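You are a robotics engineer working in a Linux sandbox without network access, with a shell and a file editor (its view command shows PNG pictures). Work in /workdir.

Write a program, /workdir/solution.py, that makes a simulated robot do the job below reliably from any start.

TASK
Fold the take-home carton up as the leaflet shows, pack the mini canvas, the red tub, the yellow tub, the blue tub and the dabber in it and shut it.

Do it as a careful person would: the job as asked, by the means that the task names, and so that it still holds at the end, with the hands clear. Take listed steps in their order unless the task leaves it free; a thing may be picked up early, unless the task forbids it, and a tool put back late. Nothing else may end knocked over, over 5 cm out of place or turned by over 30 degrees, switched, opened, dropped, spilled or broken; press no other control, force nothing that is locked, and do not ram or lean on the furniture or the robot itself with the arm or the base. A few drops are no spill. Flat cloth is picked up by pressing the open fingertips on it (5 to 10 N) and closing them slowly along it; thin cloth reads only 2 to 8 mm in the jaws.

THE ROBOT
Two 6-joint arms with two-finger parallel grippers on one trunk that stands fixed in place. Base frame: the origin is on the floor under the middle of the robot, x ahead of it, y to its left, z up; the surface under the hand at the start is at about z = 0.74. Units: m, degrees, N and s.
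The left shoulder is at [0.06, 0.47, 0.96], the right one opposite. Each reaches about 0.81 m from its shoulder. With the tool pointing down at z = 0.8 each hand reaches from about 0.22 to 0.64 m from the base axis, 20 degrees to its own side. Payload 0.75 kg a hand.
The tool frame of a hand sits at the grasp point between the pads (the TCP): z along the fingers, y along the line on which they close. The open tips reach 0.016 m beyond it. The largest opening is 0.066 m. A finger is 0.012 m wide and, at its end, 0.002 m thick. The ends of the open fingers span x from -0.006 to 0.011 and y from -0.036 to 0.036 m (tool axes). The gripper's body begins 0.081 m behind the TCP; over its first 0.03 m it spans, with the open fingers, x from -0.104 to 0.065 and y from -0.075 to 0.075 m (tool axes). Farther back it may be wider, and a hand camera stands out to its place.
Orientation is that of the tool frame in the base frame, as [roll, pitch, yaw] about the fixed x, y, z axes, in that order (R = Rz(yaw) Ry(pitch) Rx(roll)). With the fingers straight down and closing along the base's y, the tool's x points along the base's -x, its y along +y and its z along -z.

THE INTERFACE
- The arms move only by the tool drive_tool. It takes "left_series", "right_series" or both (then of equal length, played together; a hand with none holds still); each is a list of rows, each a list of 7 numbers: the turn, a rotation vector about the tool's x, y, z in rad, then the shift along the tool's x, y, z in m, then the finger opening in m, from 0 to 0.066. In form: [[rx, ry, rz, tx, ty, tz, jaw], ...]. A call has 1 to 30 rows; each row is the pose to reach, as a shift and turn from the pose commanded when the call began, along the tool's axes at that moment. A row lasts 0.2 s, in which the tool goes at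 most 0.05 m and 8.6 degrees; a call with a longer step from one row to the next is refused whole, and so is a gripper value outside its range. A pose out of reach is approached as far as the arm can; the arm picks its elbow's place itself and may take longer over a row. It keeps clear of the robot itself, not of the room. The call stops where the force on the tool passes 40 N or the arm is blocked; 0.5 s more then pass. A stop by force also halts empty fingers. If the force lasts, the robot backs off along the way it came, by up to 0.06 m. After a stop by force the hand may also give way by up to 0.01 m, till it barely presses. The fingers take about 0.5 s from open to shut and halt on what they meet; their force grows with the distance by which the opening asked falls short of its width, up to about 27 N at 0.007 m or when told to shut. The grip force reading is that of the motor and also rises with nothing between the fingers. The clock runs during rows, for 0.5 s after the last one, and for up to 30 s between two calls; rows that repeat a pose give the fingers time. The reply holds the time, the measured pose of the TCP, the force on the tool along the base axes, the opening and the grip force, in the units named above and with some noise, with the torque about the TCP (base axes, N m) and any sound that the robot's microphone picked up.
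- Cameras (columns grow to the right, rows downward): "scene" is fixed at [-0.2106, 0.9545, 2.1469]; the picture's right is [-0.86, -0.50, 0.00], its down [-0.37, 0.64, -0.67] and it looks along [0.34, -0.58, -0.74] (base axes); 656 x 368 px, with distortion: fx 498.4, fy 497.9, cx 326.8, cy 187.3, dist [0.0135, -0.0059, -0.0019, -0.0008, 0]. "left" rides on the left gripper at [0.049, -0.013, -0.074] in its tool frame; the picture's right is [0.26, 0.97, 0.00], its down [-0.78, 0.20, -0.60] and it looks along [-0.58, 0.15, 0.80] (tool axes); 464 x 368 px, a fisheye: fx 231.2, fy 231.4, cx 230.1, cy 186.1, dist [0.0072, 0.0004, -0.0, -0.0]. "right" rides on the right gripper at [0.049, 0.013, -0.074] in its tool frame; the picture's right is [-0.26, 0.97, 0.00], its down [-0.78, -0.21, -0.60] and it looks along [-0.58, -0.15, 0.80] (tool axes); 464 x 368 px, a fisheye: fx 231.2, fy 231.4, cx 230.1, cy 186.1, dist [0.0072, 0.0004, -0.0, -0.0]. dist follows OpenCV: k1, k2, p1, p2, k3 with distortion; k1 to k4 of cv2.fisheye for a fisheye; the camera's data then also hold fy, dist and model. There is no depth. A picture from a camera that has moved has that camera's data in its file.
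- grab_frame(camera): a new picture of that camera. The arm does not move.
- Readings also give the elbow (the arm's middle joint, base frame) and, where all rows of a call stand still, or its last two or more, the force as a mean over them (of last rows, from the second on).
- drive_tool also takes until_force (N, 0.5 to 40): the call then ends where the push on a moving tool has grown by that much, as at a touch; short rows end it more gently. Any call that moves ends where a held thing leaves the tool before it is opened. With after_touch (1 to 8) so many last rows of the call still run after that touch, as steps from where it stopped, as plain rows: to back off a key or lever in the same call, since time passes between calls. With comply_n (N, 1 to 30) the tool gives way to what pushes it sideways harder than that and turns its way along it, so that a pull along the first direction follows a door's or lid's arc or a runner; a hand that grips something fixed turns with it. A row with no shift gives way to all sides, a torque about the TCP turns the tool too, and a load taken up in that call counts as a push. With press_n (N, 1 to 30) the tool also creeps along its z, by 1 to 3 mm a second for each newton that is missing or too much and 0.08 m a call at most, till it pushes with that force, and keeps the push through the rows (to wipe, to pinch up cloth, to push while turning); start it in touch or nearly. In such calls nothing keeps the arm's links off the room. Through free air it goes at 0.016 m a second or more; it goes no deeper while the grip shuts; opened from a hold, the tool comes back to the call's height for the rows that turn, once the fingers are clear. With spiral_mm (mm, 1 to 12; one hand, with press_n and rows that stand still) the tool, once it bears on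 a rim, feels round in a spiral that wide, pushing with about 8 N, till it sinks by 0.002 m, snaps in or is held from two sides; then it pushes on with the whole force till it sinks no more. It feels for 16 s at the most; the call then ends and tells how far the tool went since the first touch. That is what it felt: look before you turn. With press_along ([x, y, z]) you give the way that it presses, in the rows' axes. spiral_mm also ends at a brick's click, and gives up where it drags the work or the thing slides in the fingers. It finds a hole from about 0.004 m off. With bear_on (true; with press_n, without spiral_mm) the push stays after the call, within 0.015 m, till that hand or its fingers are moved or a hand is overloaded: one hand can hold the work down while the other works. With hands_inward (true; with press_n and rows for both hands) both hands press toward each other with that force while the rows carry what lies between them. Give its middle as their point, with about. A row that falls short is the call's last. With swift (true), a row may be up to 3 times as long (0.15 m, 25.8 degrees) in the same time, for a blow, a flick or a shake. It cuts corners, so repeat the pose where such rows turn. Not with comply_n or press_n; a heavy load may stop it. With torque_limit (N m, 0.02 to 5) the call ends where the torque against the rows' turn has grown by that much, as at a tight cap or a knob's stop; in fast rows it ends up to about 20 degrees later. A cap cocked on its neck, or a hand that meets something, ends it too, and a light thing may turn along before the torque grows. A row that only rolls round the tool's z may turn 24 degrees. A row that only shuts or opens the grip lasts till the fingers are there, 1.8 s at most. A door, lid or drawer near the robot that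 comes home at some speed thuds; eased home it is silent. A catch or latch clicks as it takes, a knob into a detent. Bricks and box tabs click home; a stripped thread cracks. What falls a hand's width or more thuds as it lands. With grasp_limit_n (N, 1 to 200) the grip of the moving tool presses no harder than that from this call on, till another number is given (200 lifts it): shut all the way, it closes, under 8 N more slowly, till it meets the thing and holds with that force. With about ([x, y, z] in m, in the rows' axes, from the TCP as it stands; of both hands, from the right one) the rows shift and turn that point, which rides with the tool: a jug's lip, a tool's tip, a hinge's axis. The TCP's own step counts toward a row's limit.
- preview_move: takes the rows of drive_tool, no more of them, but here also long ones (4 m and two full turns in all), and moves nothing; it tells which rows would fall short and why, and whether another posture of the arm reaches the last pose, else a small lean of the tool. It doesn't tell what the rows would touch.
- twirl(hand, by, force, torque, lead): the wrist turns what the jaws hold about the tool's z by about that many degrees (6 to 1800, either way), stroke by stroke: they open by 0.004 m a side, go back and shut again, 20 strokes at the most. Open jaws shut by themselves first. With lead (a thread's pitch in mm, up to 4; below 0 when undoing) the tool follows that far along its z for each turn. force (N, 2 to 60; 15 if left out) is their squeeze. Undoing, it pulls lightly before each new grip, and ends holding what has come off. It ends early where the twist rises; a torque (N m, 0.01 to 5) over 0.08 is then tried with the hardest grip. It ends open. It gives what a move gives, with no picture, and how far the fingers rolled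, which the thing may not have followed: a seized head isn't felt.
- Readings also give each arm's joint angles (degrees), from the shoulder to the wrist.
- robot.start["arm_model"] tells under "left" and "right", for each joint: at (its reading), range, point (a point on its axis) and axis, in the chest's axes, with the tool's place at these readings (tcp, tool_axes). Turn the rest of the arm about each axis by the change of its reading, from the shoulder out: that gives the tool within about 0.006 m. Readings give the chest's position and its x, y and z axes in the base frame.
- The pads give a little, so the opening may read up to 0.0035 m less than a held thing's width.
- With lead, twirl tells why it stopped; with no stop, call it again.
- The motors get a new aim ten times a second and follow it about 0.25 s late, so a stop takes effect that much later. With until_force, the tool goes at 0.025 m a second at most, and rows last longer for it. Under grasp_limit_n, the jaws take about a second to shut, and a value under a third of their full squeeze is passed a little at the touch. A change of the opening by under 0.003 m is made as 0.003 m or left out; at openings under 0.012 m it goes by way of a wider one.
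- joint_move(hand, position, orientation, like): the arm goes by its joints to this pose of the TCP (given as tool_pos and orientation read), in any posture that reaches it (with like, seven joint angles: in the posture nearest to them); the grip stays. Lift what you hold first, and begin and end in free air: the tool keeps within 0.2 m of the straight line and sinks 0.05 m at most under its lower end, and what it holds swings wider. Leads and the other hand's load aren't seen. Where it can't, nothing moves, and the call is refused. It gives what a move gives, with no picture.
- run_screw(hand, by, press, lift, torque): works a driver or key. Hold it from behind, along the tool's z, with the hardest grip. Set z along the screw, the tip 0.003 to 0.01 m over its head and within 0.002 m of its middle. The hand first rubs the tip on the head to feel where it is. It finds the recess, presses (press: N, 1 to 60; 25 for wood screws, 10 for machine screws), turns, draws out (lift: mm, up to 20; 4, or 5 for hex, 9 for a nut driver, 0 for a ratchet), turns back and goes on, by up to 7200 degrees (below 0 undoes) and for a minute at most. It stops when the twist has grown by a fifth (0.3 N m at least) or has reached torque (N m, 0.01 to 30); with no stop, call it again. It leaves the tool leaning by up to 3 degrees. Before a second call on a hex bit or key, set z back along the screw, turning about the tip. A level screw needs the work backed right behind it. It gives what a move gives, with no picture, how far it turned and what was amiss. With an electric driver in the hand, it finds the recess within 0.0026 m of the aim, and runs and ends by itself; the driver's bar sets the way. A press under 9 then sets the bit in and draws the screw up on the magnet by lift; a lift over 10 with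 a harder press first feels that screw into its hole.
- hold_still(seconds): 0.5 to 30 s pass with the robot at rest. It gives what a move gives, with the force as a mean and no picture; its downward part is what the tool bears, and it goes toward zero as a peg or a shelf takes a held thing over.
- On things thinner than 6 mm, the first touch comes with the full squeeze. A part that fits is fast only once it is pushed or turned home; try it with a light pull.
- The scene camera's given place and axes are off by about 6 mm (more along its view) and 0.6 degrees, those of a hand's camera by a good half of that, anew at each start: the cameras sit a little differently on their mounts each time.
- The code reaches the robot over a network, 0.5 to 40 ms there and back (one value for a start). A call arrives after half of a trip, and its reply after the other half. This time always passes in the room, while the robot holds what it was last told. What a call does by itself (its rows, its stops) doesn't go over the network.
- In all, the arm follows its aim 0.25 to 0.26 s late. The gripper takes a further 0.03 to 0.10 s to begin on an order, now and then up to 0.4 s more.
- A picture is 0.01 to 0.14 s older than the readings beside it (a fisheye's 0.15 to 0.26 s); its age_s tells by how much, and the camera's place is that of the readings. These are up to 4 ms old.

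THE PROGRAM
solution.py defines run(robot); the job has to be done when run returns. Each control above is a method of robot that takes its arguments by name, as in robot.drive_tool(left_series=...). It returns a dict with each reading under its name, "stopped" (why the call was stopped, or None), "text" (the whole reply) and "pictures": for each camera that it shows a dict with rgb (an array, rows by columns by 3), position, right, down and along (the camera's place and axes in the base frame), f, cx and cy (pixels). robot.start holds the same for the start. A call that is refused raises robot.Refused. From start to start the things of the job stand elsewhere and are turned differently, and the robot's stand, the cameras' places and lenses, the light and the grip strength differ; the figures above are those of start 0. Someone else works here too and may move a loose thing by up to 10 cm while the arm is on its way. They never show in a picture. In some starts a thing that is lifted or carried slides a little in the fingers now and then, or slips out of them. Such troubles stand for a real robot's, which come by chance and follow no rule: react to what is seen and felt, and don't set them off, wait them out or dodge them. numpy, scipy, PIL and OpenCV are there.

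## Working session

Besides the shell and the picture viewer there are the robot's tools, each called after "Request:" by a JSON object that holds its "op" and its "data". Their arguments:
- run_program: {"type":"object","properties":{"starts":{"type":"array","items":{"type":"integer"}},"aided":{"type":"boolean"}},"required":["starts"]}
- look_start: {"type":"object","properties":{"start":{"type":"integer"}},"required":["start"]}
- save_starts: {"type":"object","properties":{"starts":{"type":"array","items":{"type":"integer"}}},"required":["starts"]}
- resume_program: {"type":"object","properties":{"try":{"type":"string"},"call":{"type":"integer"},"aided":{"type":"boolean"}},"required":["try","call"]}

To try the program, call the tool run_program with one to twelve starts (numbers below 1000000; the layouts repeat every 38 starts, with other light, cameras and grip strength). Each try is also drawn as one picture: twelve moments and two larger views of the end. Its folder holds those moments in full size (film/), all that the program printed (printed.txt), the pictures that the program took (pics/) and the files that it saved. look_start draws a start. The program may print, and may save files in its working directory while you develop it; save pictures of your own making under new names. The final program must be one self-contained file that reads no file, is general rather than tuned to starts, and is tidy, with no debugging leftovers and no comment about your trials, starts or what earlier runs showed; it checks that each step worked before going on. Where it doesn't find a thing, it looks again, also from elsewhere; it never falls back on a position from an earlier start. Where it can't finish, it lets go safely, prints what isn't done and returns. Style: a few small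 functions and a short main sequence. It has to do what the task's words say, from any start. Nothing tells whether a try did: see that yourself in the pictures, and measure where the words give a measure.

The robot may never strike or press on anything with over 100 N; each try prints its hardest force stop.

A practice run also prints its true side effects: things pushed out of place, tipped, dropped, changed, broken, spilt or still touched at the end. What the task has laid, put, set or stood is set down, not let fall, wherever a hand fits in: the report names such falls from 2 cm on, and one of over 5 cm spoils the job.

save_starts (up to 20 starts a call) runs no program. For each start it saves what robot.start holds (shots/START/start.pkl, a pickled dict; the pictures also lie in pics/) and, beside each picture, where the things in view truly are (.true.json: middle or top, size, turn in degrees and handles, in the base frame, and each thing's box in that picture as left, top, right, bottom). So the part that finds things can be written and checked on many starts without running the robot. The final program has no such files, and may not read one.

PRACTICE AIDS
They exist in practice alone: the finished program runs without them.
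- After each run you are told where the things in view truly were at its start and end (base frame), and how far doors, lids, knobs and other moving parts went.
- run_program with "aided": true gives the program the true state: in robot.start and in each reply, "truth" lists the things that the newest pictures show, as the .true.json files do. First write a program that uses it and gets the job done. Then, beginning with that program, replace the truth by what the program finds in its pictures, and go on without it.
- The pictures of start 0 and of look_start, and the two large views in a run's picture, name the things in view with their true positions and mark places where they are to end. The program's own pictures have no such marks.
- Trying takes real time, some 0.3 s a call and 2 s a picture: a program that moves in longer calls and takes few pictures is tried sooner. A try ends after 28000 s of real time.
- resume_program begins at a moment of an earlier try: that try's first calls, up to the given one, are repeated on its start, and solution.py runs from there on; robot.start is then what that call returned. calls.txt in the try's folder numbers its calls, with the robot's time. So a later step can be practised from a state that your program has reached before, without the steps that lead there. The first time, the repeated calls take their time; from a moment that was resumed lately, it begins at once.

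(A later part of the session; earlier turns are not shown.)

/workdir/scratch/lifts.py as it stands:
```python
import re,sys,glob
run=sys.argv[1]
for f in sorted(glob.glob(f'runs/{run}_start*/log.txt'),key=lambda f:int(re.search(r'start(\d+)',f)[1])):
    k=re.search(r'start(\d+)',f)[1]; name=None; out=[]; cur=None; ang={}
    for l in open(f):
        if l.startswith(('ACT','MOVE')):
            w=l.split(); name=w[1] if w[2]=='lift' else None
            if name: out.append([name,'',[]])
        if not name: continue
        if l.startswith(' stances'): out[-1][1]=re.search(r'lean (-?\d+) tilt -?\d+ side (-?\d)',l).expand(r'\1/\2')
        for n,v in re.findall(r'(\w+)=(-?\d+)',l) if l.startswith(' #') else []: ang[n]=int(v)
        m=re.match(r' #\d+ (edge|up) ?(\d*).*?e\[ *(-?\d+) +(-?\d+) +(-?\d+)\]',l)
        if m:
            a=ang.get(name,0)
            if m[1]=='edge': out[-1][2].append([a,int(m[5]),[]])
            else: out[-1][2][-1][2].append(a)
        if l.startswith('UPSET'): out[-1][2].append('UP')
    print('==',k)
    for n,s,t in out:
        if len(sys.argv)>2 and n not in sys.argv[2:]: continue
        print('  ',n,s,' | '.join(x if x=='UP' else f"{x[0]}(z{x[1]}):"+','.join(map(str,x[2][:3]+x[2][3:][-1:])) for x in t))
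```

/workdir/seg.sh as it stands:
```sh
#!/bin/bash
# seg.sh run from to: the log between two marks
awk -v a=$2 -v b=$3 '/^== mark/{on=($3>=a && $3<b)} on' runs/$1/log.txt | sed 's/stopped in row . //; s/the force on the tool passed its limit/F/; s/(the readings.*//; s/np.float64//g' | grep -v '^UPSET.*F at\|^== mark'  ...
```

```bash
cd /workdir; W=200 ./seg.sh 045_start12 119 160; echo ......; W=200 ./seg.sh 045_start12 730 946 | head -120
```

```text
ACT sideL lay 6.9
 stances sideL r along -45 lean -8 tilt 0 side -1 score 6.9; sideL l along 60 lean 30 tilt -15 side 1 score 9.2;
 see 122 rl 0.94 0.94x93 0.94x190 
 see 125 r 0.94 0.94x87 
 #128 lay | r [-103 -43  35] e[4 -2 1] F[-9 -7 7] gap 0.0/18 | hold 18 | sideL=89 | [0.391, -0.141, 0.741] 4.0 0
 #129 lay | r [-75 -42 29] e[-4 -2 -5] F[-13 -5  2] gap 0.0/17 | hold 17 | sideL=130 | [0.391, -0.141, 0.741] 4.0 0
 #130 lay | r [-69 -41 24] e[-9 -0 1] F[-18 -10 14] gap 0.0/17 | hold 22 | sideL=142 fearL=-13 bearL=-13 | [0.391, -0.141, 0.741] 4.0 0
 see 136 lr 0.42 0.42x279 0.30x107 sideL-56 fearL+7 bearL+4 sideR+12
UPSET 136 the carton does not look as expected
   !! 141 heard: thud
 see 143 lr 0.88 0.86x107 0.88x345 sideL-9 bearL-4
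  -> 143 t=170 [ 0.375 -0.126] 15 sideL=73(82) fearL=-8(-7) bearL=-10(-6)
ACT sideL lay 7.4
 stances sideL r along -60 lean -18 tilt 0 side -1 score 7.4; sideL l along 60 lean 30 tilt 0 side -1 score 12.2;
 see 146 rl 0.78 0.64x110 0.78x264 sideL-7 bearL-4 sideR+5
 see 148 r 0.66 0.66x108 sideL-7 bearL-4 sideR+5
 #151 lay | r [-90 -59 36] e[-1 -3 -2] F[-8 -2 3] gap 0.0/18 | hold 23 | sideL=110 fearL=-7 bearL=-6 sideR=70 | [0.378, -0.137, 0.741] 15.0 0
 #152 lay | r [-64 -59 24] e[-4 -3 1] F[-16 -5 12] gap 0.0/18 | hold 18 | sideL=143 fearL=-17 bearL=-17 | [0.379, -0.138, 0.741] 15.0 0
 #153 lay | r [-63 -59 22] e[-2 -3 -1] F[-18 -8 16] gap 0.0/17 | hold 18 | sideL=147 fearL=-27 bearL=-27 | [0.379, -0.138, 0.741] 15.0 0
 see 159 lr 0.86 0.86x181 0.86x300 sideL+4 bearL+6 mm+8
  -> 159 t=192 [ 0.369 -0.143] 10 sideL=92(88) fearL=-21(-18) sideR=72(70)
ACT fearR fold_ear 9.2
 stances sideR r along -93 lean 8 tilt -8 side 1 score 11.4; sideR l along 56 lean -30 tilt 12 side 1 score 9.2;
 see 162 rl 0.84 0.81x167 0.84x300 sideL+4 bearL+6
 see 166 r 0.83 0.83x170 sideL+4
 #168 enter | r [133 -128  8] e[-0 1 -3] F[1 -0 -4] gap 12.2/0 | sideL=88 fearR=1 | [0.364, -0.149, 0.741] 10.0 0
 #169 fearR | r [95 -122  25] e[-0 3 -1] F[12 -1 -4] gap 45.1/0 | hold 29 | sideR=85 fearR=57 | [0.364, -0.149, 0.741] 10.0 0
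 #170 fearR | r [83 -63 28] e[-2 6 -2] F[-12 -4  2] gap 35.8/0 | hold 28 | sideR=80 fearR=142 | [0.364, -0.15, 0.741] 10.0 0
 see 176 lr 0.89 0.87x125 0.89x310 bearL+6 fearR+8
  -> 176 t=211 [ 0.363 -0.149] 9 sideL=87(88) sideR=76(79) fearR=86(78)
......
ACT back lift_lid 2.6
 stances flap l along 0 lean -30 tilt 0 side -1 score 2.6; sideL r along -30 lean 0 tilt 0 side -1 score 14.5;
 see 733 lr 0.84 0.85x194 0.84x287 top+9 inner-7 flap+15
 see 739 l 0.85 0.85x195 top+9 inner-7 flap+15
 #744 grip | l [3 328 26] e[-1 -1 1] F[1 -1 -0] gap 2.9/7 | hold 19 | flap=84 | [0.402, -0.116, 0.741] -3.0 0
 #745 lid | l [2 308 106] e[-2 5 -7] F[8 -10 -4] gap 2.6/12 | hold 16 | lid=3 flap=86 | [0.404, -0.112, 0.741] -3.0 0
 see 750 lr 0.94 0.92x205 0.94x326 top+8 inner-9
  -> 750 t=950 [ 0.405 -0.114] -3 top=89(81) inner=89(98) back=6(nan) flap=74(72) sideL=93(92)
ACT back raise_back 7.4
 stances back l along 0 lean 0 tilt 0 side 1 score 7.4; sideL r along -30 lean -30 tilt 0 side -1 score 10.2;
 see 753 lr 0.87 0.86x202 0.87x350 top+8 inner-9 mm+9
 see 757 l 0.88 0.88x190 top+6 inner-7 flap+4 mm+7
   !! 758 (left hand): F at 40 N ; 
 see 765 lr 0.92 0.90x149 0.92x288 top+7 inner-6
  -> 765 t=967 [ 0.403 -0.116] -4 top=90(83)
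ACT back raise_back 6.6
 stances back l along 0 lean -8 tilt 0 side 1 score 6.6; sideL r along -30 lean -30 tilt 0 side -1 score 10.3;
 see 768 lr 0.86 0.88x187 0.86x336 top+7 inner-6 flap+4 mm+7
 see 770 l 0.87 0.87x176 top+5 inner-4 flap+4 mm+7
 see 778 lr 0.92 0.91x148 0.92x285 top+5 inner-4 flap+4
  -> 778 t=982 [ 0.402 -0.116] -4
ACT back raise_back 6.4
 stances back l along 0 lean 8 tilt 0 side 1 score 6.4; sideL r along -30 lean -30 tilt 0 side -1 score 10.3;
 see 781 lr 0.86 0.87x263 0.86x413 top+5 inner-5 flap+4
 see 785 l 0.87 0.87x252 flap+4
 see 794 lr 0.92 0.91x145 0.92x279 flap+4
  -> 794 t=999 [ 0.402 -0.117] -4
ACT back raise_back 7.6
 stances back l along 0 lean 0 tilt 0 side 1 score 7.6; sideL r along -30 lean -30 tilt 0 side -1 score 10.3;
 see 797 lr 0.83 0.84x218 0.83x371 flap+4
 see 803 l 0.86 0.86x204 flap+4
 see 812 lr 0.92 0.91x146 0.92x282 flap+4
  -> 812 t=1018 [ 0.401 -0.12 ] -5
ACT back raise_back 6.6
 stances back l along 0 lean -8 tilt 0 side 1 score 6.6; sideL r along -30 lean -30 tilt 0 side -1 score 10.3;
 see 815 lr 0.84 0.87x179 0.84x329 flap+4
 see 819 l 0.87 0.87x175 flap+4
 see 828 lr 0.92 0.90x146 0.92x281 flap+4
  -> 828 t=1035 [ 0.401 -0.12 ] -5
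ACT back raise_back 6.6
 stances back l along 0 lean 8 tilt 0 side 1 score 6.6; sideL r along -30 lean -30 tilt 0 side -1 score 10.2;
 see 831 lr 0.86 0.88x270 0.86x421 flap+4
 see 835 l 0.87 0.87x254 top-4 inner+4 flap+4
 see 843 lr 0.91 0.89x143 0.91x281 inner+4 flap+4
  -> 843 t=1052 [ 0.4   -0.122] -6
ACT back raise_back 4.6
 stances back l along 0 lean -18 tilt 0 side 1 score 4.6; sideL r along -30 lean -30 tilt 0 side -1 score 10.2;
 see 846 lr 0.86 0.89x169 0.86x321 top-4 inner+4 flap+4
 see 851 l 0.89 0.89x168 top-5 inner+5 flap+4
 see 861 lr 0.91 0.90x143 0.91x286 top-4 inner+5 flap+4
  -> 861 t=1071 [ 0.4   -0.124] -6
ACT back raise_back 4.1
 stances back l along 0 lean 18 tilt 0 side 1 score 4.1; sideL r along -30 lean -30 tilt 0 side -1 score 10.2;
 see 864 lr 0.86 0.90x234 0.86x381 top-5 inner+5 flap+4
 see 870 l 0.90 0.90x221 top-5 inner+5 flap+4
 see 878 lr 0.92 0.91x141 0.92x280 top-5 inner+6 flap+4
  -> 878 t=1091 [ 0.4   -0.124] -7
ACT back raise_back 7.7
 stances back l along 0 lean 0 tilt 0 side 1 score 7.7; sideL r along -30 lean -30 tilt 0 side -1 score 10.2;
 see 881 lr 0.86 0.86x207 0.86x352 top-5 inner+5 flap+4
 see 886 l 0.88 0.88x198 top-6 inner+5 flap+4
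 see 895 lr 0.92 0.90x141 0.92x283 top-5 inner+6 flap+4 mm+7
  -> 895 t=1109 [ 0.396 -0.12 ] -7
ACT back raise_back 7.7
 stances back l along 0 lean 0 tilt 0 side 1 score 7.7; sideL r along -30 lean -30 tilt 0 side -1 score 10.2;
 see 898 lr 0.86 0.87x210 0.86x361 top-5 inner+6 flap+4
 see 901 l 0.85 0.85x200 top-5 inner+6 flap+4
 see 909 lr 0.92 0.91x141 0.92x282 top-5 inner+6 flap+4
  -> 909 t=1126 [ 0.398 -0.123] -7
ACT back raise_back 7.9
 stances back l along 0 lean 0 tilt 0 side 1 score 7.9; sideL r along -30 lean -30 tilt 0 side -1 score 10.2;
 see 912 lr 0.84 0.84x210 0.84x353 top-6 inner+5 flap+4
 see 915 l 0.85 0.85x199 top-6 inner+5 flap+4
 see 925 lr 0.92 0.90x144 0.92x284 top-5 inner+6 flap+4
  -> 925 t=1143 [ 0.399 -0.125] -7
ACT back raise_back 7.6
 stances back l along 0 lean 0 tilt 0 side 1 score 7.6; sideL r along -30 lean -30 tilt 0 side -1 score 10.2;
 see 928 lr 0.83 0.83x201 0.83x342 top-5 inner+5 flap+4
 see 932 l 0.80 0.80x190 top-5 inner+5 flap+4
 #935 raise | l [-6 185 180] e[-6 -4 -8] F[-6 3 -3] gap 0.0/18 | hold 19 | top=95 inner=84 lid=12 flap=71 | [0.403, -0.127, 0.741] -8.0 0
 #936 raise | l [-1 105 70] e[-1 -1 -4] F[-3 6 3] gap 0.0/18 | hold 20 | back=80 lid=5 | [0.403, -0.127, 0.741] -8.0 0
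 #937 raise | l [-3 92 69] e[-3 -3 -1] F[-7 8 3] gap 0.0/18 | hold 21 | back=91 | [0.403, -0.127, 0.741] -8.0 0
 see 943 lr 0.89 0.89x305 0.89x480 top-5 inner+5 flap+5
  -> 943 t=1170 [ 0.408 -0.126] -7 back=33(nan)
DONE 2 1170
ACT mini canvas search 4
 see 946 lr 0.76 0.00x0 0.76x56 top-5 inner+5 flap+5
 sighted mini canvas 0.08 [0.5225 0.29   0.746 ] -78 true [0.368, -0.422, 0.754] 17.0
 sighted mini canvas 0.64 [ 0.3575 -0.4125  0.746 ] 18 true [0.368, -0.422, 0.754] 17.0
 sighted red tub 0.46 [0.3575 0.3675 0.746 ] 0 true [0.357, 0.367, 0.756] -106.0
 sighted red tub -0.04 [ 0.3575 -0.43    0.746 ] 0 true [0.357, 0.367, 0.756] -106.0
 sighted yellow tub 0.38 [0.49   0.3075 0.746 ] 0 true [0.494, 0.306, 0.756] -59.0
 sighted yellow tub -0.04 [ 0.3775 -0.405   0.746 ] 0 true [0.494, 0.306, 0.756] -59.0
 sighted blue tub 0.45 [0.5275 0.32   0.746 ] 0 true [0.527, 0.32, 0.756] -4.0
 sighted blue tub -0.05 [ 0.605  -0.4275  0.74  ] 0 true [0.527, 0.32, 0.756] -4.0
 sighted dabber 0.13 [0.27   0.2275 0.74  ] 126 true [0.396, -0.533, 0.754] 107.0
 sighted dabber 0.65 [ 0.385 -0.525  0.746] 108 true [0.396, -0.533, 0.754] 107.0
  -> 946 t=1175 [ 0.408 -0.125] -7
```

```bash
cd /workdir; W=200 ./seg.sh 045_start12 440 616; python3 scratch/lays.py 041,043,045 sideL | tail -50
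```

```text
ACT wingR lift 4.9
 stances wingR l along 220 lean 0 tilt -7 side -1 score 6.4; wingR r along 205 lean 15 tilt 30 side -1 score 4.9;
 see 443 lr 0.91 0.89x88 0.91x206 
 see 445 l 0.90 0.90x82 
 see 448 l 0.92 0.92x78 
 #452 edge | l [96 223  6] e[-0 3 1] F[16 1 10] gap 65.6/8 | hold 23 | sideR=89 | [0.373, -0.131, 0.742] -1.0 0
 #453 up | l [89 231  7] e[-5 11 -10] F[28 -7 -3] gap 65.9/8 | hold 20 | | [0.377, -0.127, 0.742] 2.0 0
 #454 up 28 1.9 | l [83 236  9] e[-8 15 -14] F[28 -7 -4] gap 65.9/8 | hold 20 | wingR=2 | [0.377, -0.126, 0.742] 4.0 0
 #455 up 37 4.0 | l [80 237 12] e[-8 17 -17] F[27 -5 -5] gap 65.6/8 | hold 20 | wingR=6 | [0.377, -0.126, 0.742] 4.0 0
 see 459 l 0.90 0.90x83 
 #463 edge | l [94 222  7] e[-2 2 1] F[12 5 9] gap 65.6/9 | hold 24 | wingR=0 | [0.377, -0.126, 0.742] 4.0 0
 #464 up | l [86 230  8] e[-8 10 -9] F[24 -6 -2] gap 65.0/8 | hold 17 | | [0.38, -0.123, 0.742] 7.0 0
 #465 up 30 1.5 | l [79 234  9] e[-12 14 -16] F[25 -5 -5] gap 65.0/8 | hold 18 | | [0.381, -0.123, 0.741] 9.0 0
 see 469 l 0.90 0.90x79 mm+13
 #473 edge | l [94 222  7] e[-2 2 1] F[23 -5 8] gap 65.9/9 | hold 18 | | [0.382, -0.123, 0.742] 9.0 0
 #474 up | l [82 231  8] e[-12 10 -9] F[24 -4 -2] gap 65.9/8 | hold 18 | | [0.387, -0.121, 0.742] 14.0 0
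 #475 up 32 1.2 | l [76 234  8] e[-14 13 -17] F[24 -5 -4] gap 65.9/8 | hold 17 | | [0.39, -0.121, 0.741] 16.0 0
 see 480 lr 0.92 0.94x99 0.92x215 mm+14
  -> 480 t=616 [ 0.374 -0.124] 14
ACT wingR lift 5.5
 stances wingR l along 220 lean -8 tilt -7 side -1 score 7.0; wingR r along 190 lean 30 tilt 0 side 1 score 5.5;
 see 483 lr 0.85 0.92x106 0.85x230 
 see 486 l 0.88 0.88x94 
 see 489 l 0.89 0.89x85 
 #493 edge | l [94 215  4] e[-2 0 -0] F[20 -4 6] gap 65.6/10 | hold 31 | | [0.39, -0.117, 0.742] 16.0 0
 #494 up | l [88 228  5] e[-6 12 -11] F[21 -3 -4] gap 65.3/8 | hold 25 | | [0.398, -0.109, 0.742] 21.0 0
 #495 up 27 2.1 | l [31 212  9] e[-60 -4 -13] F[4 -6 -1] gap 62.1/0 | hold 17 | | [0.41, -0.115, 0.742] 20.0 0
 see 499 l 0.87 0.87x81 mm+19
 #503 edge | l [92 221  4] e[-4 5 -0] F[19 -1 10] gap 65.0/6 | hold 22 | | [0.41, -0.114, 0.742] 22.0 0
 #504 up | l [85 230  5] e[-9 13 -11] F[22 -4 -3] gap 65.3/8 | hold 17 | | [0.414, -0.108, 0.742] 25.0 0
 #505 up 28 2.0 | l [81 234  6] e[-11 18 -16] F[21 -1 -6] gap 65.6/9 | hold 23 | | [0.416, -0.106, 0.742] 27.0 0
 see 509 l 0.86 0.86x87 mm+28 yaw-6
WRONG 509 {'mm': 28}
 #513 edge | l [95 219  6] e[-1 3 1] F[18 4 11] gap 65.3/9 | hold 20 | | [0.418, -0.106, 0.742] 27.0 0
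 #514 up | l [84 230  6] e[-10 14 -10] F[21 -3 -1] gap 65.0/7 | hold 19 | | [0.424, -0.099, 0.742] 32.0 0
 #515 up 32 1.5 | l [78 236  6] e[-12 19 -17] F[21 -3 -4] gap 65.0/8 | hold 17 | | [0.427, -0.096, 0.741] 34.0 0
 see 520 lr 0.62 0.62x249 0.38x136 mm+36 yaw-8
WRONG 520 {'mm': 36}
  -> 520 t=666 [ 0.385 -0.106] 28
 here -7.3; (0,0,0) 1.8 (-1,0,0) 3.6 (-1,-1,0) 2.8 (-1,0,-1) -24.4 (-1,0,1) 2.0 (-1,1,0) 7.2
MOVE carry [ 0.37  -0.115] -1
 stances sideL r along 20 lean -8 tilt 0 side -1 score 14.4;
 see 522 r 0.36 0.36x80 top+9 inner-8 mm+36 yaw-8
 see 522 r 0.72 0.72x65 top+9 inner-8 mm+27
WRONG 522 {'mm': 27}
 see 530 lr 0.13 0.16x37 0.11x123 top+9 mm+80 yaw-35
UPSET 530 the carton does not look as expected
 see 537 lr 0.82 0.82x124 0.82x278 top+9 inner-8 mm+15
  -> 537 t=691 [ 0.43  -0.081] 32 top=90(81) inner=90(98)
ACT wingR lift 2.1
 stances wingR l along 220 lean 0 tilt -7 side 1 score 5.3; wingR r along 205 lean 30 tilt 15 side -1 score 2.1;
 see 540 lr 0.90 0.85x127 0.90x229 mm+10
 see 542 l 0.84 0.84x127 mm+9
 see 545 l 0.82 0.82x109 mm+8
 #549 edge | l [96 220  5] e[-1 1 1] F[12 1 12] gap 64.0/6 | hold 28 | sideL=92 | [0.445, -0.08, 0.742] 34.0 0
 #550 up | l [93 229  8] e[-2 8 -9] F[19 -9 -6] gap 65.0/8 | hold 24 | wingR=3 | [0.449, -0.073, 0.742] 36.0 0
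 #551 up 27 1.9 | l [91 232 12] e[-2 12 -11] F[18 -8 -8] gap 65.0/8 | hold 29 | wingR=9 | [0.45, -0.07, 0.742] 37.0 0
 #552 up 36 4.1 | l [89 235 17] e[-1 14 -11] F[19 -2 -7] gap 65.3/8 | hold 25 | wingR=16 | [0.451, -0.069, 0.742] 38.0 0
 #553 up 42 5.0 | l [28 226 21] e[-58  5 -11] F[1 -10 -5] gap 61.4/0 | hold 14 | wingR=1 | [0.462, -0.075, 0.742] 38.0 0
 see 557 l 0.81 0.81x107 mm+21 yaw-5
 #561 edge | l [97 222  6] e[1 2 1] F[15 -1 13] gap 64.3/6 | hold 13 | | [0.461, -0.076, 0.742] 38.0 0
 #562 up | l [89 232  7] e[-6 11 -9] F[18 -6 -5] gap 64.6/7 | hold 18 | | [0.464, -0.069, 0.742] 41.0 0
 #563 up 28 1.8 | l [88 233 12] e[-4 12 -11] F[20 -9 -5] gap 65.0/8 | hold 20 | wingR=9 | [0.464, -0.068, 0.742] 41.0 0
 #564 up 38 3.8 | l [86 235 16] e[-2 14 -13] F[20 -7 -8] gap 65.3/8 | hold 24 | wingR=14 | [0.465, -0.066, 0.742] 42.0 0
 #565 up 42 5.0 | l [76 236 18] e[-11 15 -14] F[18 -7 -6] gap 64.6/7 | hold 19 | wingR=16 | [0.462, -0.07, 0.742] 43.0 0
 see 569 l 0.83 0.83x109 mm+25 yaw-6
WRONG 569 {'mm': 25}
 #573 edge | l [99 222  6] e[3 2 2] F[16 -5 16] gap 64.3/6 | hold 12 | wingR=4 | [0.462, -0.07, 0.742] 43.0 0
 #574 up | l [93 226  7] e[-2 6 -3] F[16 -9 -2] gap 64.6/6 | hold 16 | | [0.463, -0.067, 0.742] 44.0 0
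 #575 up 27 0.7 | l [89 232 10] e[-3 12 -9] F[14 -7 -6] gap 64.6/6 | hold 19 | wingR=9 | [0.465, -0.062, 0.742] 46.0 0
 #576 up 37 2.5 | l [88 234 15] e[-1 13 -11] F[14 -4 -8] gap 64.6/6 | hold 18 | wingR=15 | [0.465, -0.061, 0.742] 46.0 0
 #577 up 46 4.7 | l [86 234 20] e[1 14 -11] F[16 -3 -7] gap 65.0/6 | hold 20 | wingR=23 | [0.465, -0.06, 0.742] 46.0 0
 #578 up 54 5.0 | l [83 234 25] e[3 13 -8] F[17 -6 -3] gap 65.0/6 | hold 18 | wingR=32 | [0.465, -0.06, 0.742] 46.0 0
 #579 up 64 5.0 | l [81 233 29] e[7 13 -6] F[17 -4 -1] gap 65.0/7 | hold 17 | wingR=38 | [0.465, -0.06, 0.742] 46.0 0
 #580 up 72 5.0 | l [78 232 31] e[10 12 -4] F[17 -2 2] gap 65.0/7 | hold 18 | wingR=42 | [0.465, -0.061, 0.742] 46.0 0
 #581 up 78 5.0 | l [76 231 32] e[12 11 -2] F[16 -0 4] gap 65.0/7 | hold 17 | wingR=47 | [0.465, -0.061, 0.742] 46.0 0
 #582 up 83 5.0 | l [48 226 34] e[-13  6 -0] F[8 1 3] gap 63.4/2 | hold 18 | wingR=98 | [0.465, -0.061, 0.742] 46.0 0
 #583 up 98 1.8 | l [47 225 33] e[-6 5 -0] F[7 -2 6] gap 63.0/2 | hold 18 | | [0.465, -0.061, 0.742] 46.0 0
 see 589 lr 0.85 0.82x179 0.85x287 mm+22 yaw-4
  -> 589 t=754 [ 0.442 -0.073] 43 wingR=57(55)
ACT wingR lay 2.8
 stances wingR l along 280 lean -8 tilt -10 side 1 score 11.7; wingR r along 175 lean 42 tilt 0 side 1 score 2.8;
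 see 592 lr 0.81 0.81x139 0.81x242 mm+13
 see 594 l 0.80 0.80x142 mm+13
 #597 lay | l [98 272 32] e[-1 -3 5] F[4 -1 -0] gap 0.0/18 | hold 25 | wingR=84 | [0.465, -0.058, 0.742] 47.0 0
 #598 lay | l [71 273 23] e[2 -2 -3] F[7 3 6] gap 0.0/18 | hold 29 | wingR=134 | [0.467, -0.053, 0.742] 48.0 0
 #599 lay | l [61 275  9] e[5 0 2] F[4 7 21] gap 0.0/17 | hold 23 | wingR=172 | [0.468, -0.051, 0.742] 49.0 0
 #600 lay | l [61 275  9] e[5 0 2] F[5 8 21] gap 0.0/17 | hold 23 | | [0.468, -0.051, 0.742] 49.0 0
 see 606 lr 0.89 0.84x143 0.89x303 mm+11
  -> 606 t=776 [ 0.459 -0.06 ] 48 wingR=95(97)
 here -8.1; (0,0,0) 4.8
MOVE carry [ 0.39  -0.135] -1
 stances sideL r along 20 lean -8 tilt 0 side -1 score 14.2;
 see 608 r 0.80 0.80x91 top+9 inner-8 mm+8
 see 616 lr 0.86 0.88x43 0.86x148 top+9 inner-8 mm+8
  -> 616 t=792 [ 0.391 -0.134] -1 top=90(81) inner=90(98)
041 0 sideL -45:-8/0/-1 (-79,34)e1,-2 F-10,4 =122/0 | (-65,26)e-5,4 F-16,17 =143/-16  -> 83(82)
041 2 sideL -45:-8/0/-1 (-74,30)e-2,-5 F-12,4 =131/0 | (-68,25)e-9,1 F-17,14 =142/-13  -> 83(82)
041 3 sideL -45:8/0/-1 (-77,35)e0,-2 F-10,4 =122/0 | (-66,25)e-6,2 F-16,14 =142/-13  -> 81(82)
041 5 sideL -45:-8/0/1 (-81,33)e-3,-4 F-10,3 =121/0 | (-69,26)e-9,2 F-13,11 =137/-5  -> 79(79)
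041 7 sideL -60:-8/0/1 (-73,29)e-2,-5 F-11,5 =129/0 | (-67,25)e-8,1 F-14,11 =139/-9  -> 80(80)
041 8 sideL -45:-8/0/-1 (-76,28)e-5,-6 F-11,2 =130/0 | (-69,24)e-9,0 F-16,15 =141/-12  -> 82(82)
041 9 sideL -45:-8/0/-1 (-73,30)e-2,-4 F-13,5 =130/0 | (-68,25)e-8,2 F-18,13 =142/-14  -> 82(82)
041 10 sideL -45:-8/0/-1 (-73,30)e-2,-3 F-11,5 =130/0 | (-68,25)e-8,2 F-14,15 =142/-14  -> 82(82)
041 13 sideL -45:-8/0/-1 (-74,30)e-3,-4 F-11,3 =129/0 | (-67,25)e-7,1 F-15,12 =141/-12  -> 78(81)
041 14 sideL -60:-8/0/1 (-80,32)e-2,-4 F-12,2 =122/0 | (-66,25)e-6,2 F-16,16 =143/-16  -> 82(83)
041 14 sideL -60:-8/0/-1 (-101,38)e-8,1 F-16,12 =92/76  UP stopped in row 4 (right hand): -> 79(83)
041 16 sideL -45:-8/0/-1 (-80,33)e-2,-3 F-11,3 =123/0 | (-67,25)e-7,2 F-19,18 =143/-16  -> 78(83)
043 0 sideL -45:-8/0/-1 (-78,32)e1,-4 F-10,6 =125/0 | (-68,24)e-8,1 F-15,16 =142/-15  -> 80(83)
043 1 sideL -45:-8/0/1 (-77,34)e2,-3 F-8,5 =122/0 | (-66,24)e-6,1 F-11,15 =141/-12  -> 79(82)
043 2 sideL -45:-8/0/1 (-77,34)e1,-2 F-9,5 =122/0 | (-65,26)e-6,2 F-11,12 =140/-11  -> 80(81)
043 3 sideL -60:-8/0/1 (-74,30)e-4,-4 F-13,4 =130/0 | (-66,26)e-6,2 F-17,13 =142/-15  -> 82(82)
043 4 sideL -45:-8/0/1 (-79,34)e-1,-3 F-9,4 =121/0 | (-65,25)e-6,1 F-13,13 =140/-11  UP stopped in row 5 (left hand): -> 73(81)
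043 4 sideL -45:-8/0/-1 (-66,26)e-6,2 F-12,15 =143/-17 | (-64,23)e-5,-0 F-14,18 =147/-27  -> 87(89)
043 5 sideL -60:-8/0/1 (-74,30)e-3,-4 F-13,2 =129/0 | (-66,25)e-6,2 F-14,15 =142/-13  -> 84(82)
043 7 sideL -25:-8/0/1 (-79,33)e-1,-4 F-8,3 =121/0 | (-69,27)e-9,3 F-10,10 =138/-5  -> 78(79)
043 8 sideL -45:-8/0/1 (-76,29)e-5,-4 F-10,2 =127/0 | (-69,24)e-10,0 F-15,14 =140/-10  UP stopped in row 4 (left hand): -> 73(81)
043 8 sideL -45:-8/0/-1 (-64,26)e-4,2 F-14,14 =142/-13 | (-62,23)e-2,-0 F-15,15 =146/-24  -> 85(87)
043 11 sideL -45:-8/0/-1 (-81,34)e-2,-2 F-8,5 =121/0 | (-67,26)e-6,3 F-14,14 =140/-11  -> 81(81)
043 13 sideL -45:-8/0/1 (-74,28)e-3,-6 F-10,2 =129/0 | (-66,25)e-7,2 F-13,13 =140/-9  -> 81(81)
043 14 sideL -45:-8/0/1 (-74,27)e-3,-6 F-11,3 =130/0 | (-68,24)e-8,1 F-15,14 =140/-11  UP stopped in row 2 (left hand): -> 74(81)
043 14 sideL -45:8/0/-1 (-65,26)e-5,3 F-13,17 =143/-16 | (-64,25)e-4,2 F-13,14 =145/-24  -> 82(86)
043 16 sideL -45:-8/0/-1 (-80,32)e-1,-4 F-13,3 =124/0 | (-66,26)e-6,3 F-19,15 =143/-16  -> 82(83)
045 6 sideL -45:-8/0/1 (-74,28)e-2,-5 F-9,3 =130/0 | (-69,25)e-9,2 F-12,11 =139/-8  -> 80(80)
045 9 sideL -45:8/0/-1 (-77,35)e2,-2 F-7,6 =122/0 | (-65,25)e-6,2 F-13,17 =142/-13  -> 81(82)
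045 10 sideL -45:8/0/-1 (-74,30)e-3,-4 F-10,3 =129/0 | (-68,25)e-8,2 F-16,13 =141/-12  -> 81(82)
045 12 sideL -45:-8/0/-1 (-75,29)e-4,-5 F-13,2 =130/0 | (-69,24)e-9,1 F-18,14 =142/-13  UP the carton does not look as ex -> 73(82)
045 12 sideL -60:-18/0/-1 (-64,24)e-4,1 F-16,12 =143/-17 | (-63,22)e-2,-1 F-18,16 =147/-27  -> 92(88)
045 14 sideL -45:-8/0/1 (-74,29)e-2,-5 F-9,5 =130/0 | (-68,24)e-8,0 F-13,15 =141/-13  -> 82(82)
045 15 sideL -45:-8/0/-1 (-75,28)e-4,-6 F-13,2 =131/0 | (-68,25)e-8,2 F-17,13 =141/-12  -> 81(82)
045 17 sideL -45:-8/0/1 (-82,34)e-4,-2 F-9,2 =118/0 | (-67,25)e-8,1 F-14,14 =140/-10  -> 83(81)
045 18 sideL -45:-8/0/-1 (-79,34)e-1,-2 F-9,3 =121/0 | (-67,25)e-7,2 F-14,16 =142/-14  -> 82(83)
045 19 sideL -45:-8/0/-1 (-73,31)e-2,-4 F-11,4 =130/0 | (-67,25)e-8,2 F-14,15 =142/-13  -> 82(82)
045 39 sideL -45:-8/0/1 (-73,28)e-1,-5 F-10,4 =130/0 | (-67,25)e-7,2 F-13,12 =140/-10  -> 80(81)
045 49 sideL -45:-8/0/-1 (-80,34)e-2,-2 F-10,4 =121/0 | (-68,25)e-8,2 F-15,14 =141/-13  -> 79(82)
```

```bash
cd /workdir; for s in 6 9 10 14 15 17 18 19 39 49; do echo "== $s: $(grep -E '^ACT|^MOVE|UPSET|WRONG|GAVEUP|ERROR|thud' runs/045_start$s/log.txt | grep -v ' pick \| place \| search ' | awk '{ if ($1=="ACT") printf "%s:%s ", $2, substr($3,1,5); else if ($1=="MOVE") printf "[mv] "; else printf "<%s %s %s %s> ", $1,$2,$3,$4 }')"; done; python3 scratch/lifts.py 045 wingR | cut -c1-200
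```

```text
== 6: [mv] sideR:lift sideR:lay [mv] sideL:lift sideL:lay [mv] fearR:fold_ [mv] fearL:fold_ bearR:fold_ [mv] bearL:fold_ front:lift front:creas front:roll_ [mv] wingR:lift wingR:lay [mv] wingL:lift wingL:lay flap:lift flap:lay [mv] back:lift_ back:raise <UPSET 573 stopped in> <UPSET 581 nothing is> lid:shut 
== 9: [mv] <UPSET 13 stopped in> [mv] sideR:lift sideR:lay [mv] sideL:lift sideL:lay fearR:fold_ [mv] fearL:fold_ bearR:fold_ [mv] bearL:fold_ front:lift front:creas front:roll_ [mv] wingR:lift wingR:lay wingL:lift <UPSET 409 a pose> wingL:lift <UPSET 433 a pose> wingL:lift wingL:lay flap:lift flap:lay [mv] back:lift_ [mv] back:lift_ back:raise lid:shut 
== 10: [mv] sideR:lift sideR:lay [mv] sideL:lift sideL:lay fearR:fold_ [mv] fearL:fold_ bearR:fold_ [mv] bearL:fold_ front:lift front:creas front:roll_ [mv] wingR:lift wingR:lay [mv] wingL:lift wingL:lay flap:lift flap:lay [mv] back:lift_ back:raise back:raise lid:shut 
== 14: [mv] <UPSET 12 stopped in> sideR:lift sideR:lay [mv] sideL:lift <UPSET 93 a pose> sideL:lift sideL:lay fearR:fold_ [mv] fearL:fold_ bearR:fold_ [mv] bearL:fold_ front:lift front:creas front:roll_ [mv] wingR:lift <UPSET 352 a pose> wingR:lift <UPSET 363 a pose> wingR:lift <UPSET 374 a pose> wingR:lift wingR:lift wingR:lift wingR:lay [mv] wingL:lift wingL:lay flap:lift flap:lay [mv] back:lift_ back:raise <UPSET 682 stopped in> back:raise lid:shut 
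== 15: [mv] sideR:lift sideR:lift sideR:lift sideR:lay [mv] sideL:lift sideL:lay fearR:fold_ fearL:fold_ bearR:fold_ [mv] bearL:fold_ front:lift front:creas front:roll_ <WRONG 386 {'inner': -22}> [mv] wingR:lift wingR:lay [mv] wingL:lift wingL:lay flap:lift flap:lay [mv] back:lift_ back:raise back:raise <UPSET 678 a pose> lid:shut 
== 17: sideR:lift sideR:lay sideL:lift sideL:lay [mv] fearR:fold_ fearL:fold_ bearR:fold_ [mv] bearL:fold_ front:lift front:creas front:roll_ [mv] wingR:lift wingR:lay [mv] wingL:lift wingL:lay flap:lift flap:lay [mv] back:lift_ back:raise lid:shut <WRONG 653 {'flap': -27}> 
== 18: [mv] sideR:lift sideR:lay [mv] sideL:lift sideL:lay fearR:fold_ fearL:fold_ bearR:fold_ [mv] bearL:fold_ front:lift front:lift front:creas front:roll_ [mv] wingR:lift wingR:lay wingL:lift wingL:lay flap:lift flap:lay [mv] back:lift_ back:raise back:raise lid:shut <WRONG 700 {'flap': -24}> 
== 19: [mv] sideR:lift sideR:lay sideL:lift sideL:lay fearR:fold_ fearL:fold_ [mv] bearR:fold_ [mv] bearL:fold_ front:lift front:creas front:roll_ [mv] wingR:lift wingR:lay wingL:lift [mv] wingL:lay flap:lift flap:lay [mv] back:lift_ back:raise <UPSET 533 stopped in> back:raise lid:shut <WRONG 680 {'flap': -23}> 
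== 39: [mv] sideR:lift sideR:lift sideR:lay [mv] sideL:lift sideL:lay fearR:fold_ [mv] fearL:fold_ bearR:fold_ [mv] bearL:fold_ front:lift front:lift front:creas front:roll_ wingR:lift wingR:lay [mv] wingL:lift wingL:lay flap:lift flap:lay [mv] back:lift_ back:raise back:raise lid:shut <WRONG 738 {'flap': -27}> <WRONG 742 {'flap': -23}> 
== 49: sideR:lift sideR:lay sideL:lift sideL:lay fearR:fold_ [mv] fearL:fold_ bearR:fold_ [mv] bearL:fold_ front:lift front:creas front:roll_ <WRONG 294 {'inner': -26}> front:roll_ [mv] wingR:lift wingR:lay wingL:lift wingL:lay flap:lift flap:lay [mv] back:lift_ back:raise back:raise lid:shut 
== 3
== 6
   wingR 0/-1 0(z1):18,30,39 | 17(z1):29,45,62,94
== 9
   wingR 0/-1 0(z1):17,31,33 | 15(z2):23,45,62,94
== 10
   wingR 0/-1 0(z1):18,28,36 | 15(z1):25,46,60,93
== 12
   wingR 0/-1 0(z1):0,2,6 | 0(z1):0,0 | 0(z1):0,0
   wingR -8/-1 0(z0):0,0 | 0(z0):0,0 | 0(z1):0,0
   wingR 0/1 0(z1):3,9,16,1 | 1(z1):1,9,14,16 | 4(z2):4,9,15,98
== 14
   wingR -8/-1 UP
   wingR 0/-1 UP
   wingR -16/-1 UP
   wingR 0/1 0(z3):0,0,6,6 | 0(z5):0,0 | 0(z6):0,0
   wingR 0/-1 0(z0):0,4 | 1(z2):1,1 | 1(z3):1,1,9,36
   wingR -8/1 17(z2):17,30,43,96
== 15
   wingR 0/-1 0(z0):16,31,36 | 14(z1):23,40,57,88
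== 17
   wingR 0/-1 0(z1):15,29,35 | 14(z1):21,42,58,90
== 18
   wingR 0/-1 0(z1):15,26,8 | 8(z1):19,31,44,87
== 19
   wingR 0/-1 0(z1):14,9 | 9(z1):20,37,49,96
== 39
   wingR 0/-1 0(z2):22,33,12 | 12(z2):24,39,57,96
== 49
   wingR 0/-1 0(z1):14,8 | 8(z1):17,31,44,94
```

```bash
cd /workdir; cat scratch/looks.py; python3 scratch/looks.py 045_start12 753 757 765 | tail -3; grep -h -A8 'ACT back lift_lid' runs/04[35]_start*/log.txt | grep -- '->' | sed 's/top=[^ ]* //; s/inner=[^ ]* //' | cut -c1-110; grep -h board runs/045_start12/log.txt
```

```text
exec(open('/workdir/scratch/nw.py').read())
run=sys.argv[1]; ns=[int(a) for a in sys.argv[2:]]; ims=[]
for e in rd(run):
    if e['n'] in ns:
        vs=[mkview(p) for p in e['pics']]
        best=max((revive(Belief,b).seeing(vs) for b in e['beliefs']),key=lambda b:b.score)
        for v in vs:
            B=best.fitted(v); ims.append(overlay(v,B,f"{e['n']} {v.hand} {B.share:.2f}"))
sheet(ims,3)
  -> 762 t=963 [ 0.391 -0.084] 0 back=9(nan) flap=66(68)
  -> 801 t=1011 [ 0.398 -0.083] -1 back=8(nan)
  -> 595 t=749 [ 0.399 -0.086] 0 back=6(nan) wingL=97(nan)
  -> 695 t=864 [ 0.39  -0.083] 0 back=9(nan)
  -> 711 t=904 [ 0.391 -0.134] -11 back=6(nan) wingL=97(nan)
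  -> 581 t=735 [ 0.389 -0.085] 0 back=9(nan) flap=62(65)
  -> 597 t=760 [ 0.433 -0.086] -11 back=8(nan)
  -> 608 t=830 [ 0.421 -0.098] 4 flap=78(70)
  -> 638 t=865 [ 0.375 -0.086] 0 back=4(nan)
  -> 671 t=866 [ 0.411 -0.079] -11 back=5(nan)
  -> 720 t=923 [ 0.384 -0.089] -2
  -> 739 t=945 [ 0.398 -0.082] 0 back=6(nan) wingR=95(nan)
  -> 575 t=762 [ 0.392 -0.084] 0 top=90(83)
  -> 594 t=783 [ 0.402 -0.081] 0 inner=89(96)
  -> 540 t=662 [ 0.39  -0.085] 0 back=7(nan)
  -> 750 t=950 [ 0.405 -0.114] -3 back=6(nan) flap=74(72) sideL=93(92)
  -> 674 t=848 [ 0.401 -0.083] 0 back=6(nan)
  -> 608 t=734 [ 0.382 -0.083] -1 back=7(nan) flap=61(64)
  -> 516 t=648 [ 0.393 -0.085] 1 back=8(nan) flap=60(63)
  -> 549 t=677 [ 0.387 -0.087] -1 back=8(nan)
  -> 524 t=661 [ 0.39  -0.083] 1 back=6(nan)
  -> 590 t=717 [ 0.393 -0.081] 1 back=10(nan)
  -> 525 t=638 [ 0.391 -0.085] 1 back=9(nan)
  -> 545 t=716 [ 0.393 -0.087] 1 back=8(nan) flap=60(63)
  -> 563 t=710 [ 0.391 -0.085] 1 back=6(nan)
  -> 593 t=746 [ 0.362 -0.075] -11 inner=89(98)
 board 0.56 [0.432 0.35 ] 162 edge 0.262
 board 0.55 [ 0.4   -0.458] 96 edge 0.262
```

View /workdir/scratch/a.png

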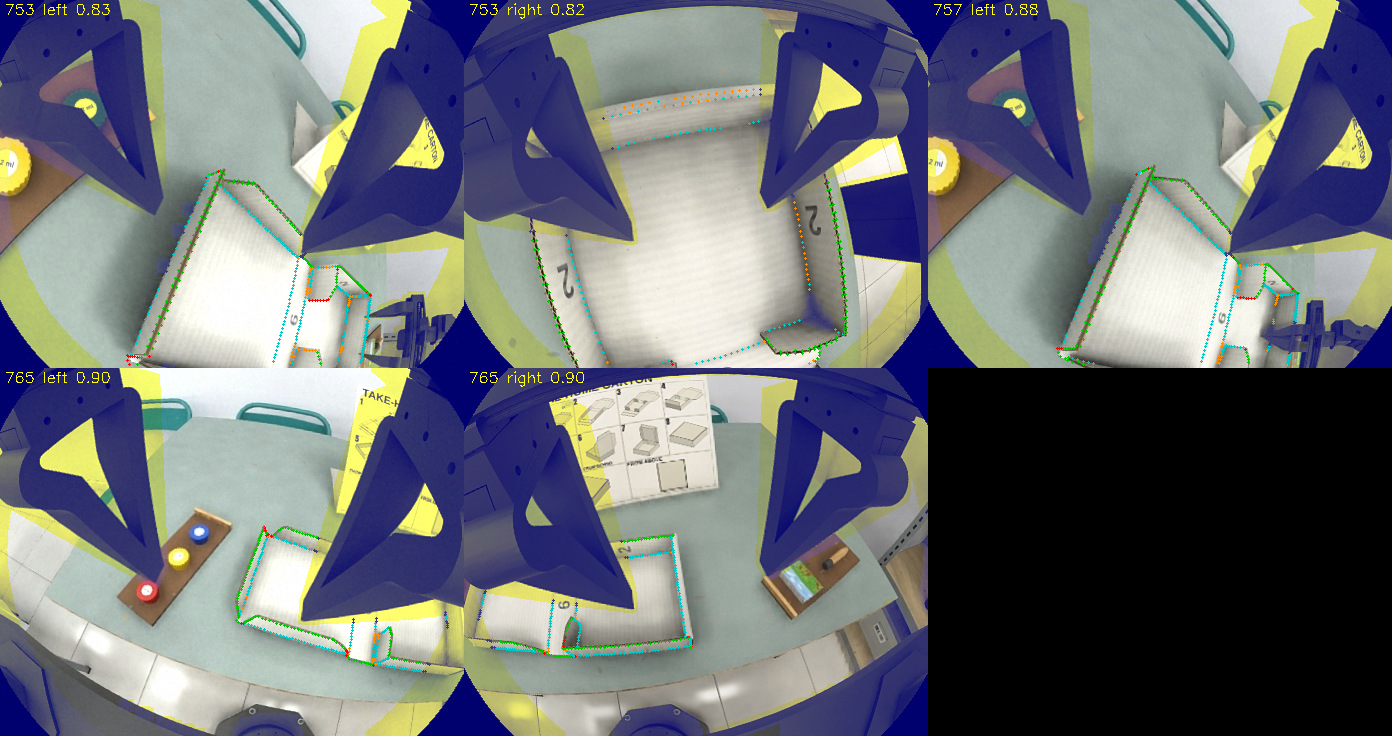

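```bash
cd /workdir; W=200 ./seg.sh 045_start14 330 470 | grep -v '^ see' | head -70; echo; grep -B12 -A3 'UPSET 409\|UPSET 433' runs/045_start9/log.txt | cut -c1-200 | grep -v '^ see'
```

```text
 here 0.8; (0,0,0) 1.7 (-1,0,0) 4.8
MOVE carry [ 0.37  -0.135] -1
 stances sideL r along 20 lean 8 tilt 0 side 1 score 14.0;
  -> 347 t=461 [ 0.375 -0.133] -2 top=92(83)
ACT wingR lift 4.8
 stances wingR l along 220 lean -8 tilt -7 side -1 score 4.8; wingR r along 205 lean 15 tilt 42 side -1 score 5.3;
   !! 352 right hand out of reach: row 1 (row 1: the arm would meet the robot's body; short by 0.02 m and 2.0 degrees)
UPSET 352 a pose was out of reach
  -> 359 t=473 [ 0.375 -0.135] -1 top=90(83)
ACT wingR lift 4.8
 stances wingR l along 220 lean 0 tilt -7 side -1 score 5.3; wingR r along 190 lean 0 tilt 42 side -1 score 4.8;
UPSET 363 a pose was out of reach
  -> 370 t=486 [ 0.38  -0.129] 0 top=90(83) inner=89(96)
ACT wingR lift 4.7
 stances wingR l along 220 lean -16 tilt -7 side -1 score 4.7; wingR r along 205 lean 15 tilt 42 side -1 score 5.9;
UPSET 374 a pose was out of reach
  -> 381 t=499 [ 0.381 -0.129] 0 top=90(83)
ACT wingR lift 3.8
 stances wingR l along 220 lean 0 tilt -7 side 1 score 5.1; wingR r along 205 lean 30 tilt 15 side -1 score 3.8;
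 #394 edge | l [95 219  5] e[-1 -1 3] F[16 1 9] gap 64.6/8 | hold 25 | sideR=89 | [0.374, -0.116, 0.742] -1.0 0
 #395 up | l [88 227  6] e[-6 7 -8] F[28 -8 -5] gap 64.9/10 | hold 24 | | [0.377, -0.113, 0.742] 2.0 0
 #396 up 30 1.4 | l [84 230  7] e[-7 10 -14] F[27 -7 -5] gap 64.9/9 | hold 22 | | [0.378, -0.111, 0.742] 3.0 0
 #397 up 38 3.6 | l [80 233 12] e[-7 13 -15] F[30 -7 -5] gap 64.6/9 | hold 22 | wingR=6 | [0.378, -0.11, 0.742] 4.0 0
 #398 up 42 5.0 | l [78 235 12] e[-7 14 -17] F[31 -7 -5] gap 64.9/9 | hold 27 | | [0.378, -0.11, 0.742] 5.0 0
 #406 edge | l [94 219  8] e[-1 -0 5] F[13 3 11] gap 64.9/9 | hold 22 | wingR=0 | [0.378, -0.11, 0.742] 5.0 0
 #407 up | l [85 228  9] e[-8 8 -5] F[18 0 -3] gap 64.6/8 | hold 19 | | [0.381, -0.107, 0.742] 8.0 0
 #408 up 34 0.6 | l [80 232  9] e[-9 11 -14] F[26 -8 -3] gap 64.6/8 | hold 20 | | [0.383, -0.106, 0.742] 10.0 0
 #416 edge | l [94 220  8] e[-2 -0 6] F[13 6 15] gap 64.3/8 | hold 17 | | [0.383, -0.107, 0.742] 10.0 0
 #417 up | l [85 227  9] e[-8 6 -4] F[26 -7 0] gap 64.6/9 | hold 21 | | [0.387, -0.104, 0.742] 13.0 0
 #418 up 35 0.4 | l [76 233 10] e[-13 12 -14] F[25 -7 -1] gap 64.3/8 | hold 21 | | [0.39, -0.103, 0.741] 16.0 0
  -> 423 t=550 [ 0.381 -0.108] 14
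ACT wingR lift 4.3
 stances wingR l along 220 lean 0 tilt -7 side -1 score 7.3; wingR r along 205 lean 30 tilt 15 side -1 score 4.3;
 #435 edge | l [95 222  4] e[-1 2 0] F[17 -1 5] gap 64.6/8 | hold 24 | | [0.389, -0.1, 0.742] 16.0 0
 #436 up | l [85 234  5] e[-9 13 -10] F[21 -5 -5] gap 64.3/7 | hold 21 | | [0.393, -0.095, 0.742] 20.0 0
 #437 up 27 1.8 | l [81 235  8] e[-10 14 -14] F[21 -5 -6] gap 64.3/8 | hold 21 | wingR=4 | [0.393, -0.095, 0.742] 21.0 0
 #445 edge | l [97 221  6] e[1 1 2] F[22 -6 14] gap 64.3/8 | hold 21 | wingR=1 | [0.396, -0.096, 0.742] 21.0 0
 #446 up | l [86 232  7] e[-7 12 -8] F[21 -5 -2] gap 64.3/8 | hold 17 | | [0.4, -0.091, 0.741] 25.0 0
 #447 up 32 1.3 | l [77 236  7] e[-12 15 -15] F[18 -4 -2] gap 64.3/6 | hold 16 | | [0.402, -0.091, 0.741] 27.0 0
 #455 edge | l [96 223  7] e[0 3 3] F[18 -0 11] gap 64.3/8 | hold 14 | | [0.403, -0.092, 0.742] 28.0 0
 #456 up | l [91 227  7] e[-4 7 -2] F[19 -6 0] gap 64.3/7 | hold 17 | | [0.406, -0.09, 0.742] 30.0 0
 #457 up 28 0.4 | l [85 235  8] e[-6 14 -11] F[17 -6 -6] gap 63.9/6 | hold 19 | | [0.41, -0.085, 0.742] 33.0 0
 #458 up 38 2.2 | l [82 237 12] e[-5 16 -12] F[17 -5 -7] gap 63.9/6 | hold 17 | wingR=9 | [0.411, -0.083, 0.742] 34.0 0
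 #459 up 48 3.9 | l [81 237 17] e[-2 16 -13] F[18 -4 -9] gap 64.3/7 | hold 17 | wingR=16 | [0.411, -0.082, 0.742] 34.0 0
 #460 up 58 5.0 | l [79 237 22] e[2 16 -10] F[19 -4 -5] gap 64.3/7 | hold 16 | wingR=23 | [0.411, -0.082, 0.742] 34.0 0
 #461 up 68 5.0 | l [78 237 23] e[7 16 -10] F[19 -3 -4] gap 64.3/7 | hold 16 | wingR=26 | [0.411, -0.082, 0.742] 34.0 0
 #462 up 75 5.0 | l [77 237 25] e[11 16 -8] F[20 -2 -5] gap 64.3/7 | hold 19 | wingR=28 | [0.411, -0.082, 0.742] 34.0 0
 #463 up 78 5.0 | l [77 237 25] e[13 16 -8] F[19 -0 -3] gap 64.3/8 | hold 17 | | [0.411, -0.082, 0.742] 34.0 0
 #464 up 81 5.0 | l [76 236 26] e[14 15 -6] F[20 -1 -2] gap 64.3/8 | hold 16 | wingR=30 | [0.411, -0.082, 0.741] 34.0 0
 #465 up 84 5.0 | l [76 236 26] e[16 15 -6] F[21 -0 -0] gap 64.6/8 | hold 19 | | [0.411, -0.082, 0.741] 34.0 0
 #466 up 87 5.0 | l [75 236 27] e[17 15 -6] F[19 -1 1] gap 64.3/8 | hold 20 | | [0.411, -0.082, 0.741] 34.0 0
 #467 up 90 5.0 | l [75 236 28] e[18 15 -4] F[21 -0 1] gap 64.6/8 | hold 20 | wingR=34 | [0.411, -0.082, 0.741] 34.0 0
 #468 up 93 5.0 | l [74 236 29] e[18 15 -3] F[21 -1 1] gap 64.6/8 | hold 20 | wingR=36 | [0.411, -0.082, 0.742] 34.0 0
  -> 474 t=611 [ 0.39  -0.092] 30 wingR=16(17)

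 #391 lay | l [103 280 28] e[2 5 2] F[12 -4 -2] gap 0.0/24 | hold 24 | wingR=77 | [0.376, -0.129, 0.742] 3.0 0
 #392 lay | l [70 279 25] e[1 4 -2] F[10 -3 -3] gap 0.0/24 | hold 24 | wingR=129 | [0.376, -0.129, 0.742] 3.0 0
 #393 lay | l [59 277  8] e[3 1 1] F[1 3 15] gap 0.0/24 | hold 27 | wingR=172 | [0.376, -0.129, 0.742] 3.0 0
 #394 lay | l [59 277  8] e[3 1 1] F[3 2 13] gap 0.0/24 | hold 28 | | [0.376, -0.129, 0.742] 3.0 0
  -> 400 t=519 [ 0.378 -0.128] 2 wingR=100(97)
== mark 400 wingL
ACT wingL lift 2.2
 stances wingL l along 220 lean 0 tilt -7 side 1 score 2.2; wingL r along 190 lean -30 tilt 0 side -1 score 4.4;
   !! 409 left hand out of reach: row 1 (row 1: the arm would meet the robot's body; short by 0.008 m and 2.0 degrees)
UPSET 409 a pose was out of reach
  -> 416 t=537 [ 0.38  -0.127] 2 top=90(81) inner=89(98)
== mark 416 wingL
ACT wingL lift 2.9
 stances wingL l along 220 lean 0 tilt -7 side -1 score 2.9; wingL r along 190 lean -30 tilt 0 side -1 score 5.9;
 #428 edge | l [-95 221 -1] e[2 1 -4] F[-16  1 12] gap 63.7/5 | hold 21 | wingR=97 | [0.382, -0.118, 0.742] 3.0 0
 #429 up | l [-92 226  6] e[3 6 -9] F[-14 -2 -9] gap 64.3/7 | hold 23 | wingL=11 | [0.378, -0.117, 0.742] 1.0 0
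 #430 up 27 1.8 | l [-90 228 10] e[3  8 -11] F[-15 -1 -8] gap 64.6/8 | hold 22 | wingL=17 | [0.377, -0.116, 0.742] 1.0 0
 #431 up 35 4.0 | l [-86 229 20] e[4 8 -7] F[-18  4 -3] gap 64.6/8 | hold 24 | wingL=32 | [0.377, -0.116, 0.742] 1.0 0
 #432 up 42 4.8 | l [-74 227 29] e[13 7 -1] F[-12  1  1] gap 63.7/5 | hold 26 | wingL=58 | [0.377, -0.116, 0.742] 1.0 0
UPSET 433 a pose was out of reach
  -> 440 t=566 [ 0.379 -0.122] 1 top=89(81) inner=89(98) wingL=36(36)
== mark 440 wingL
```

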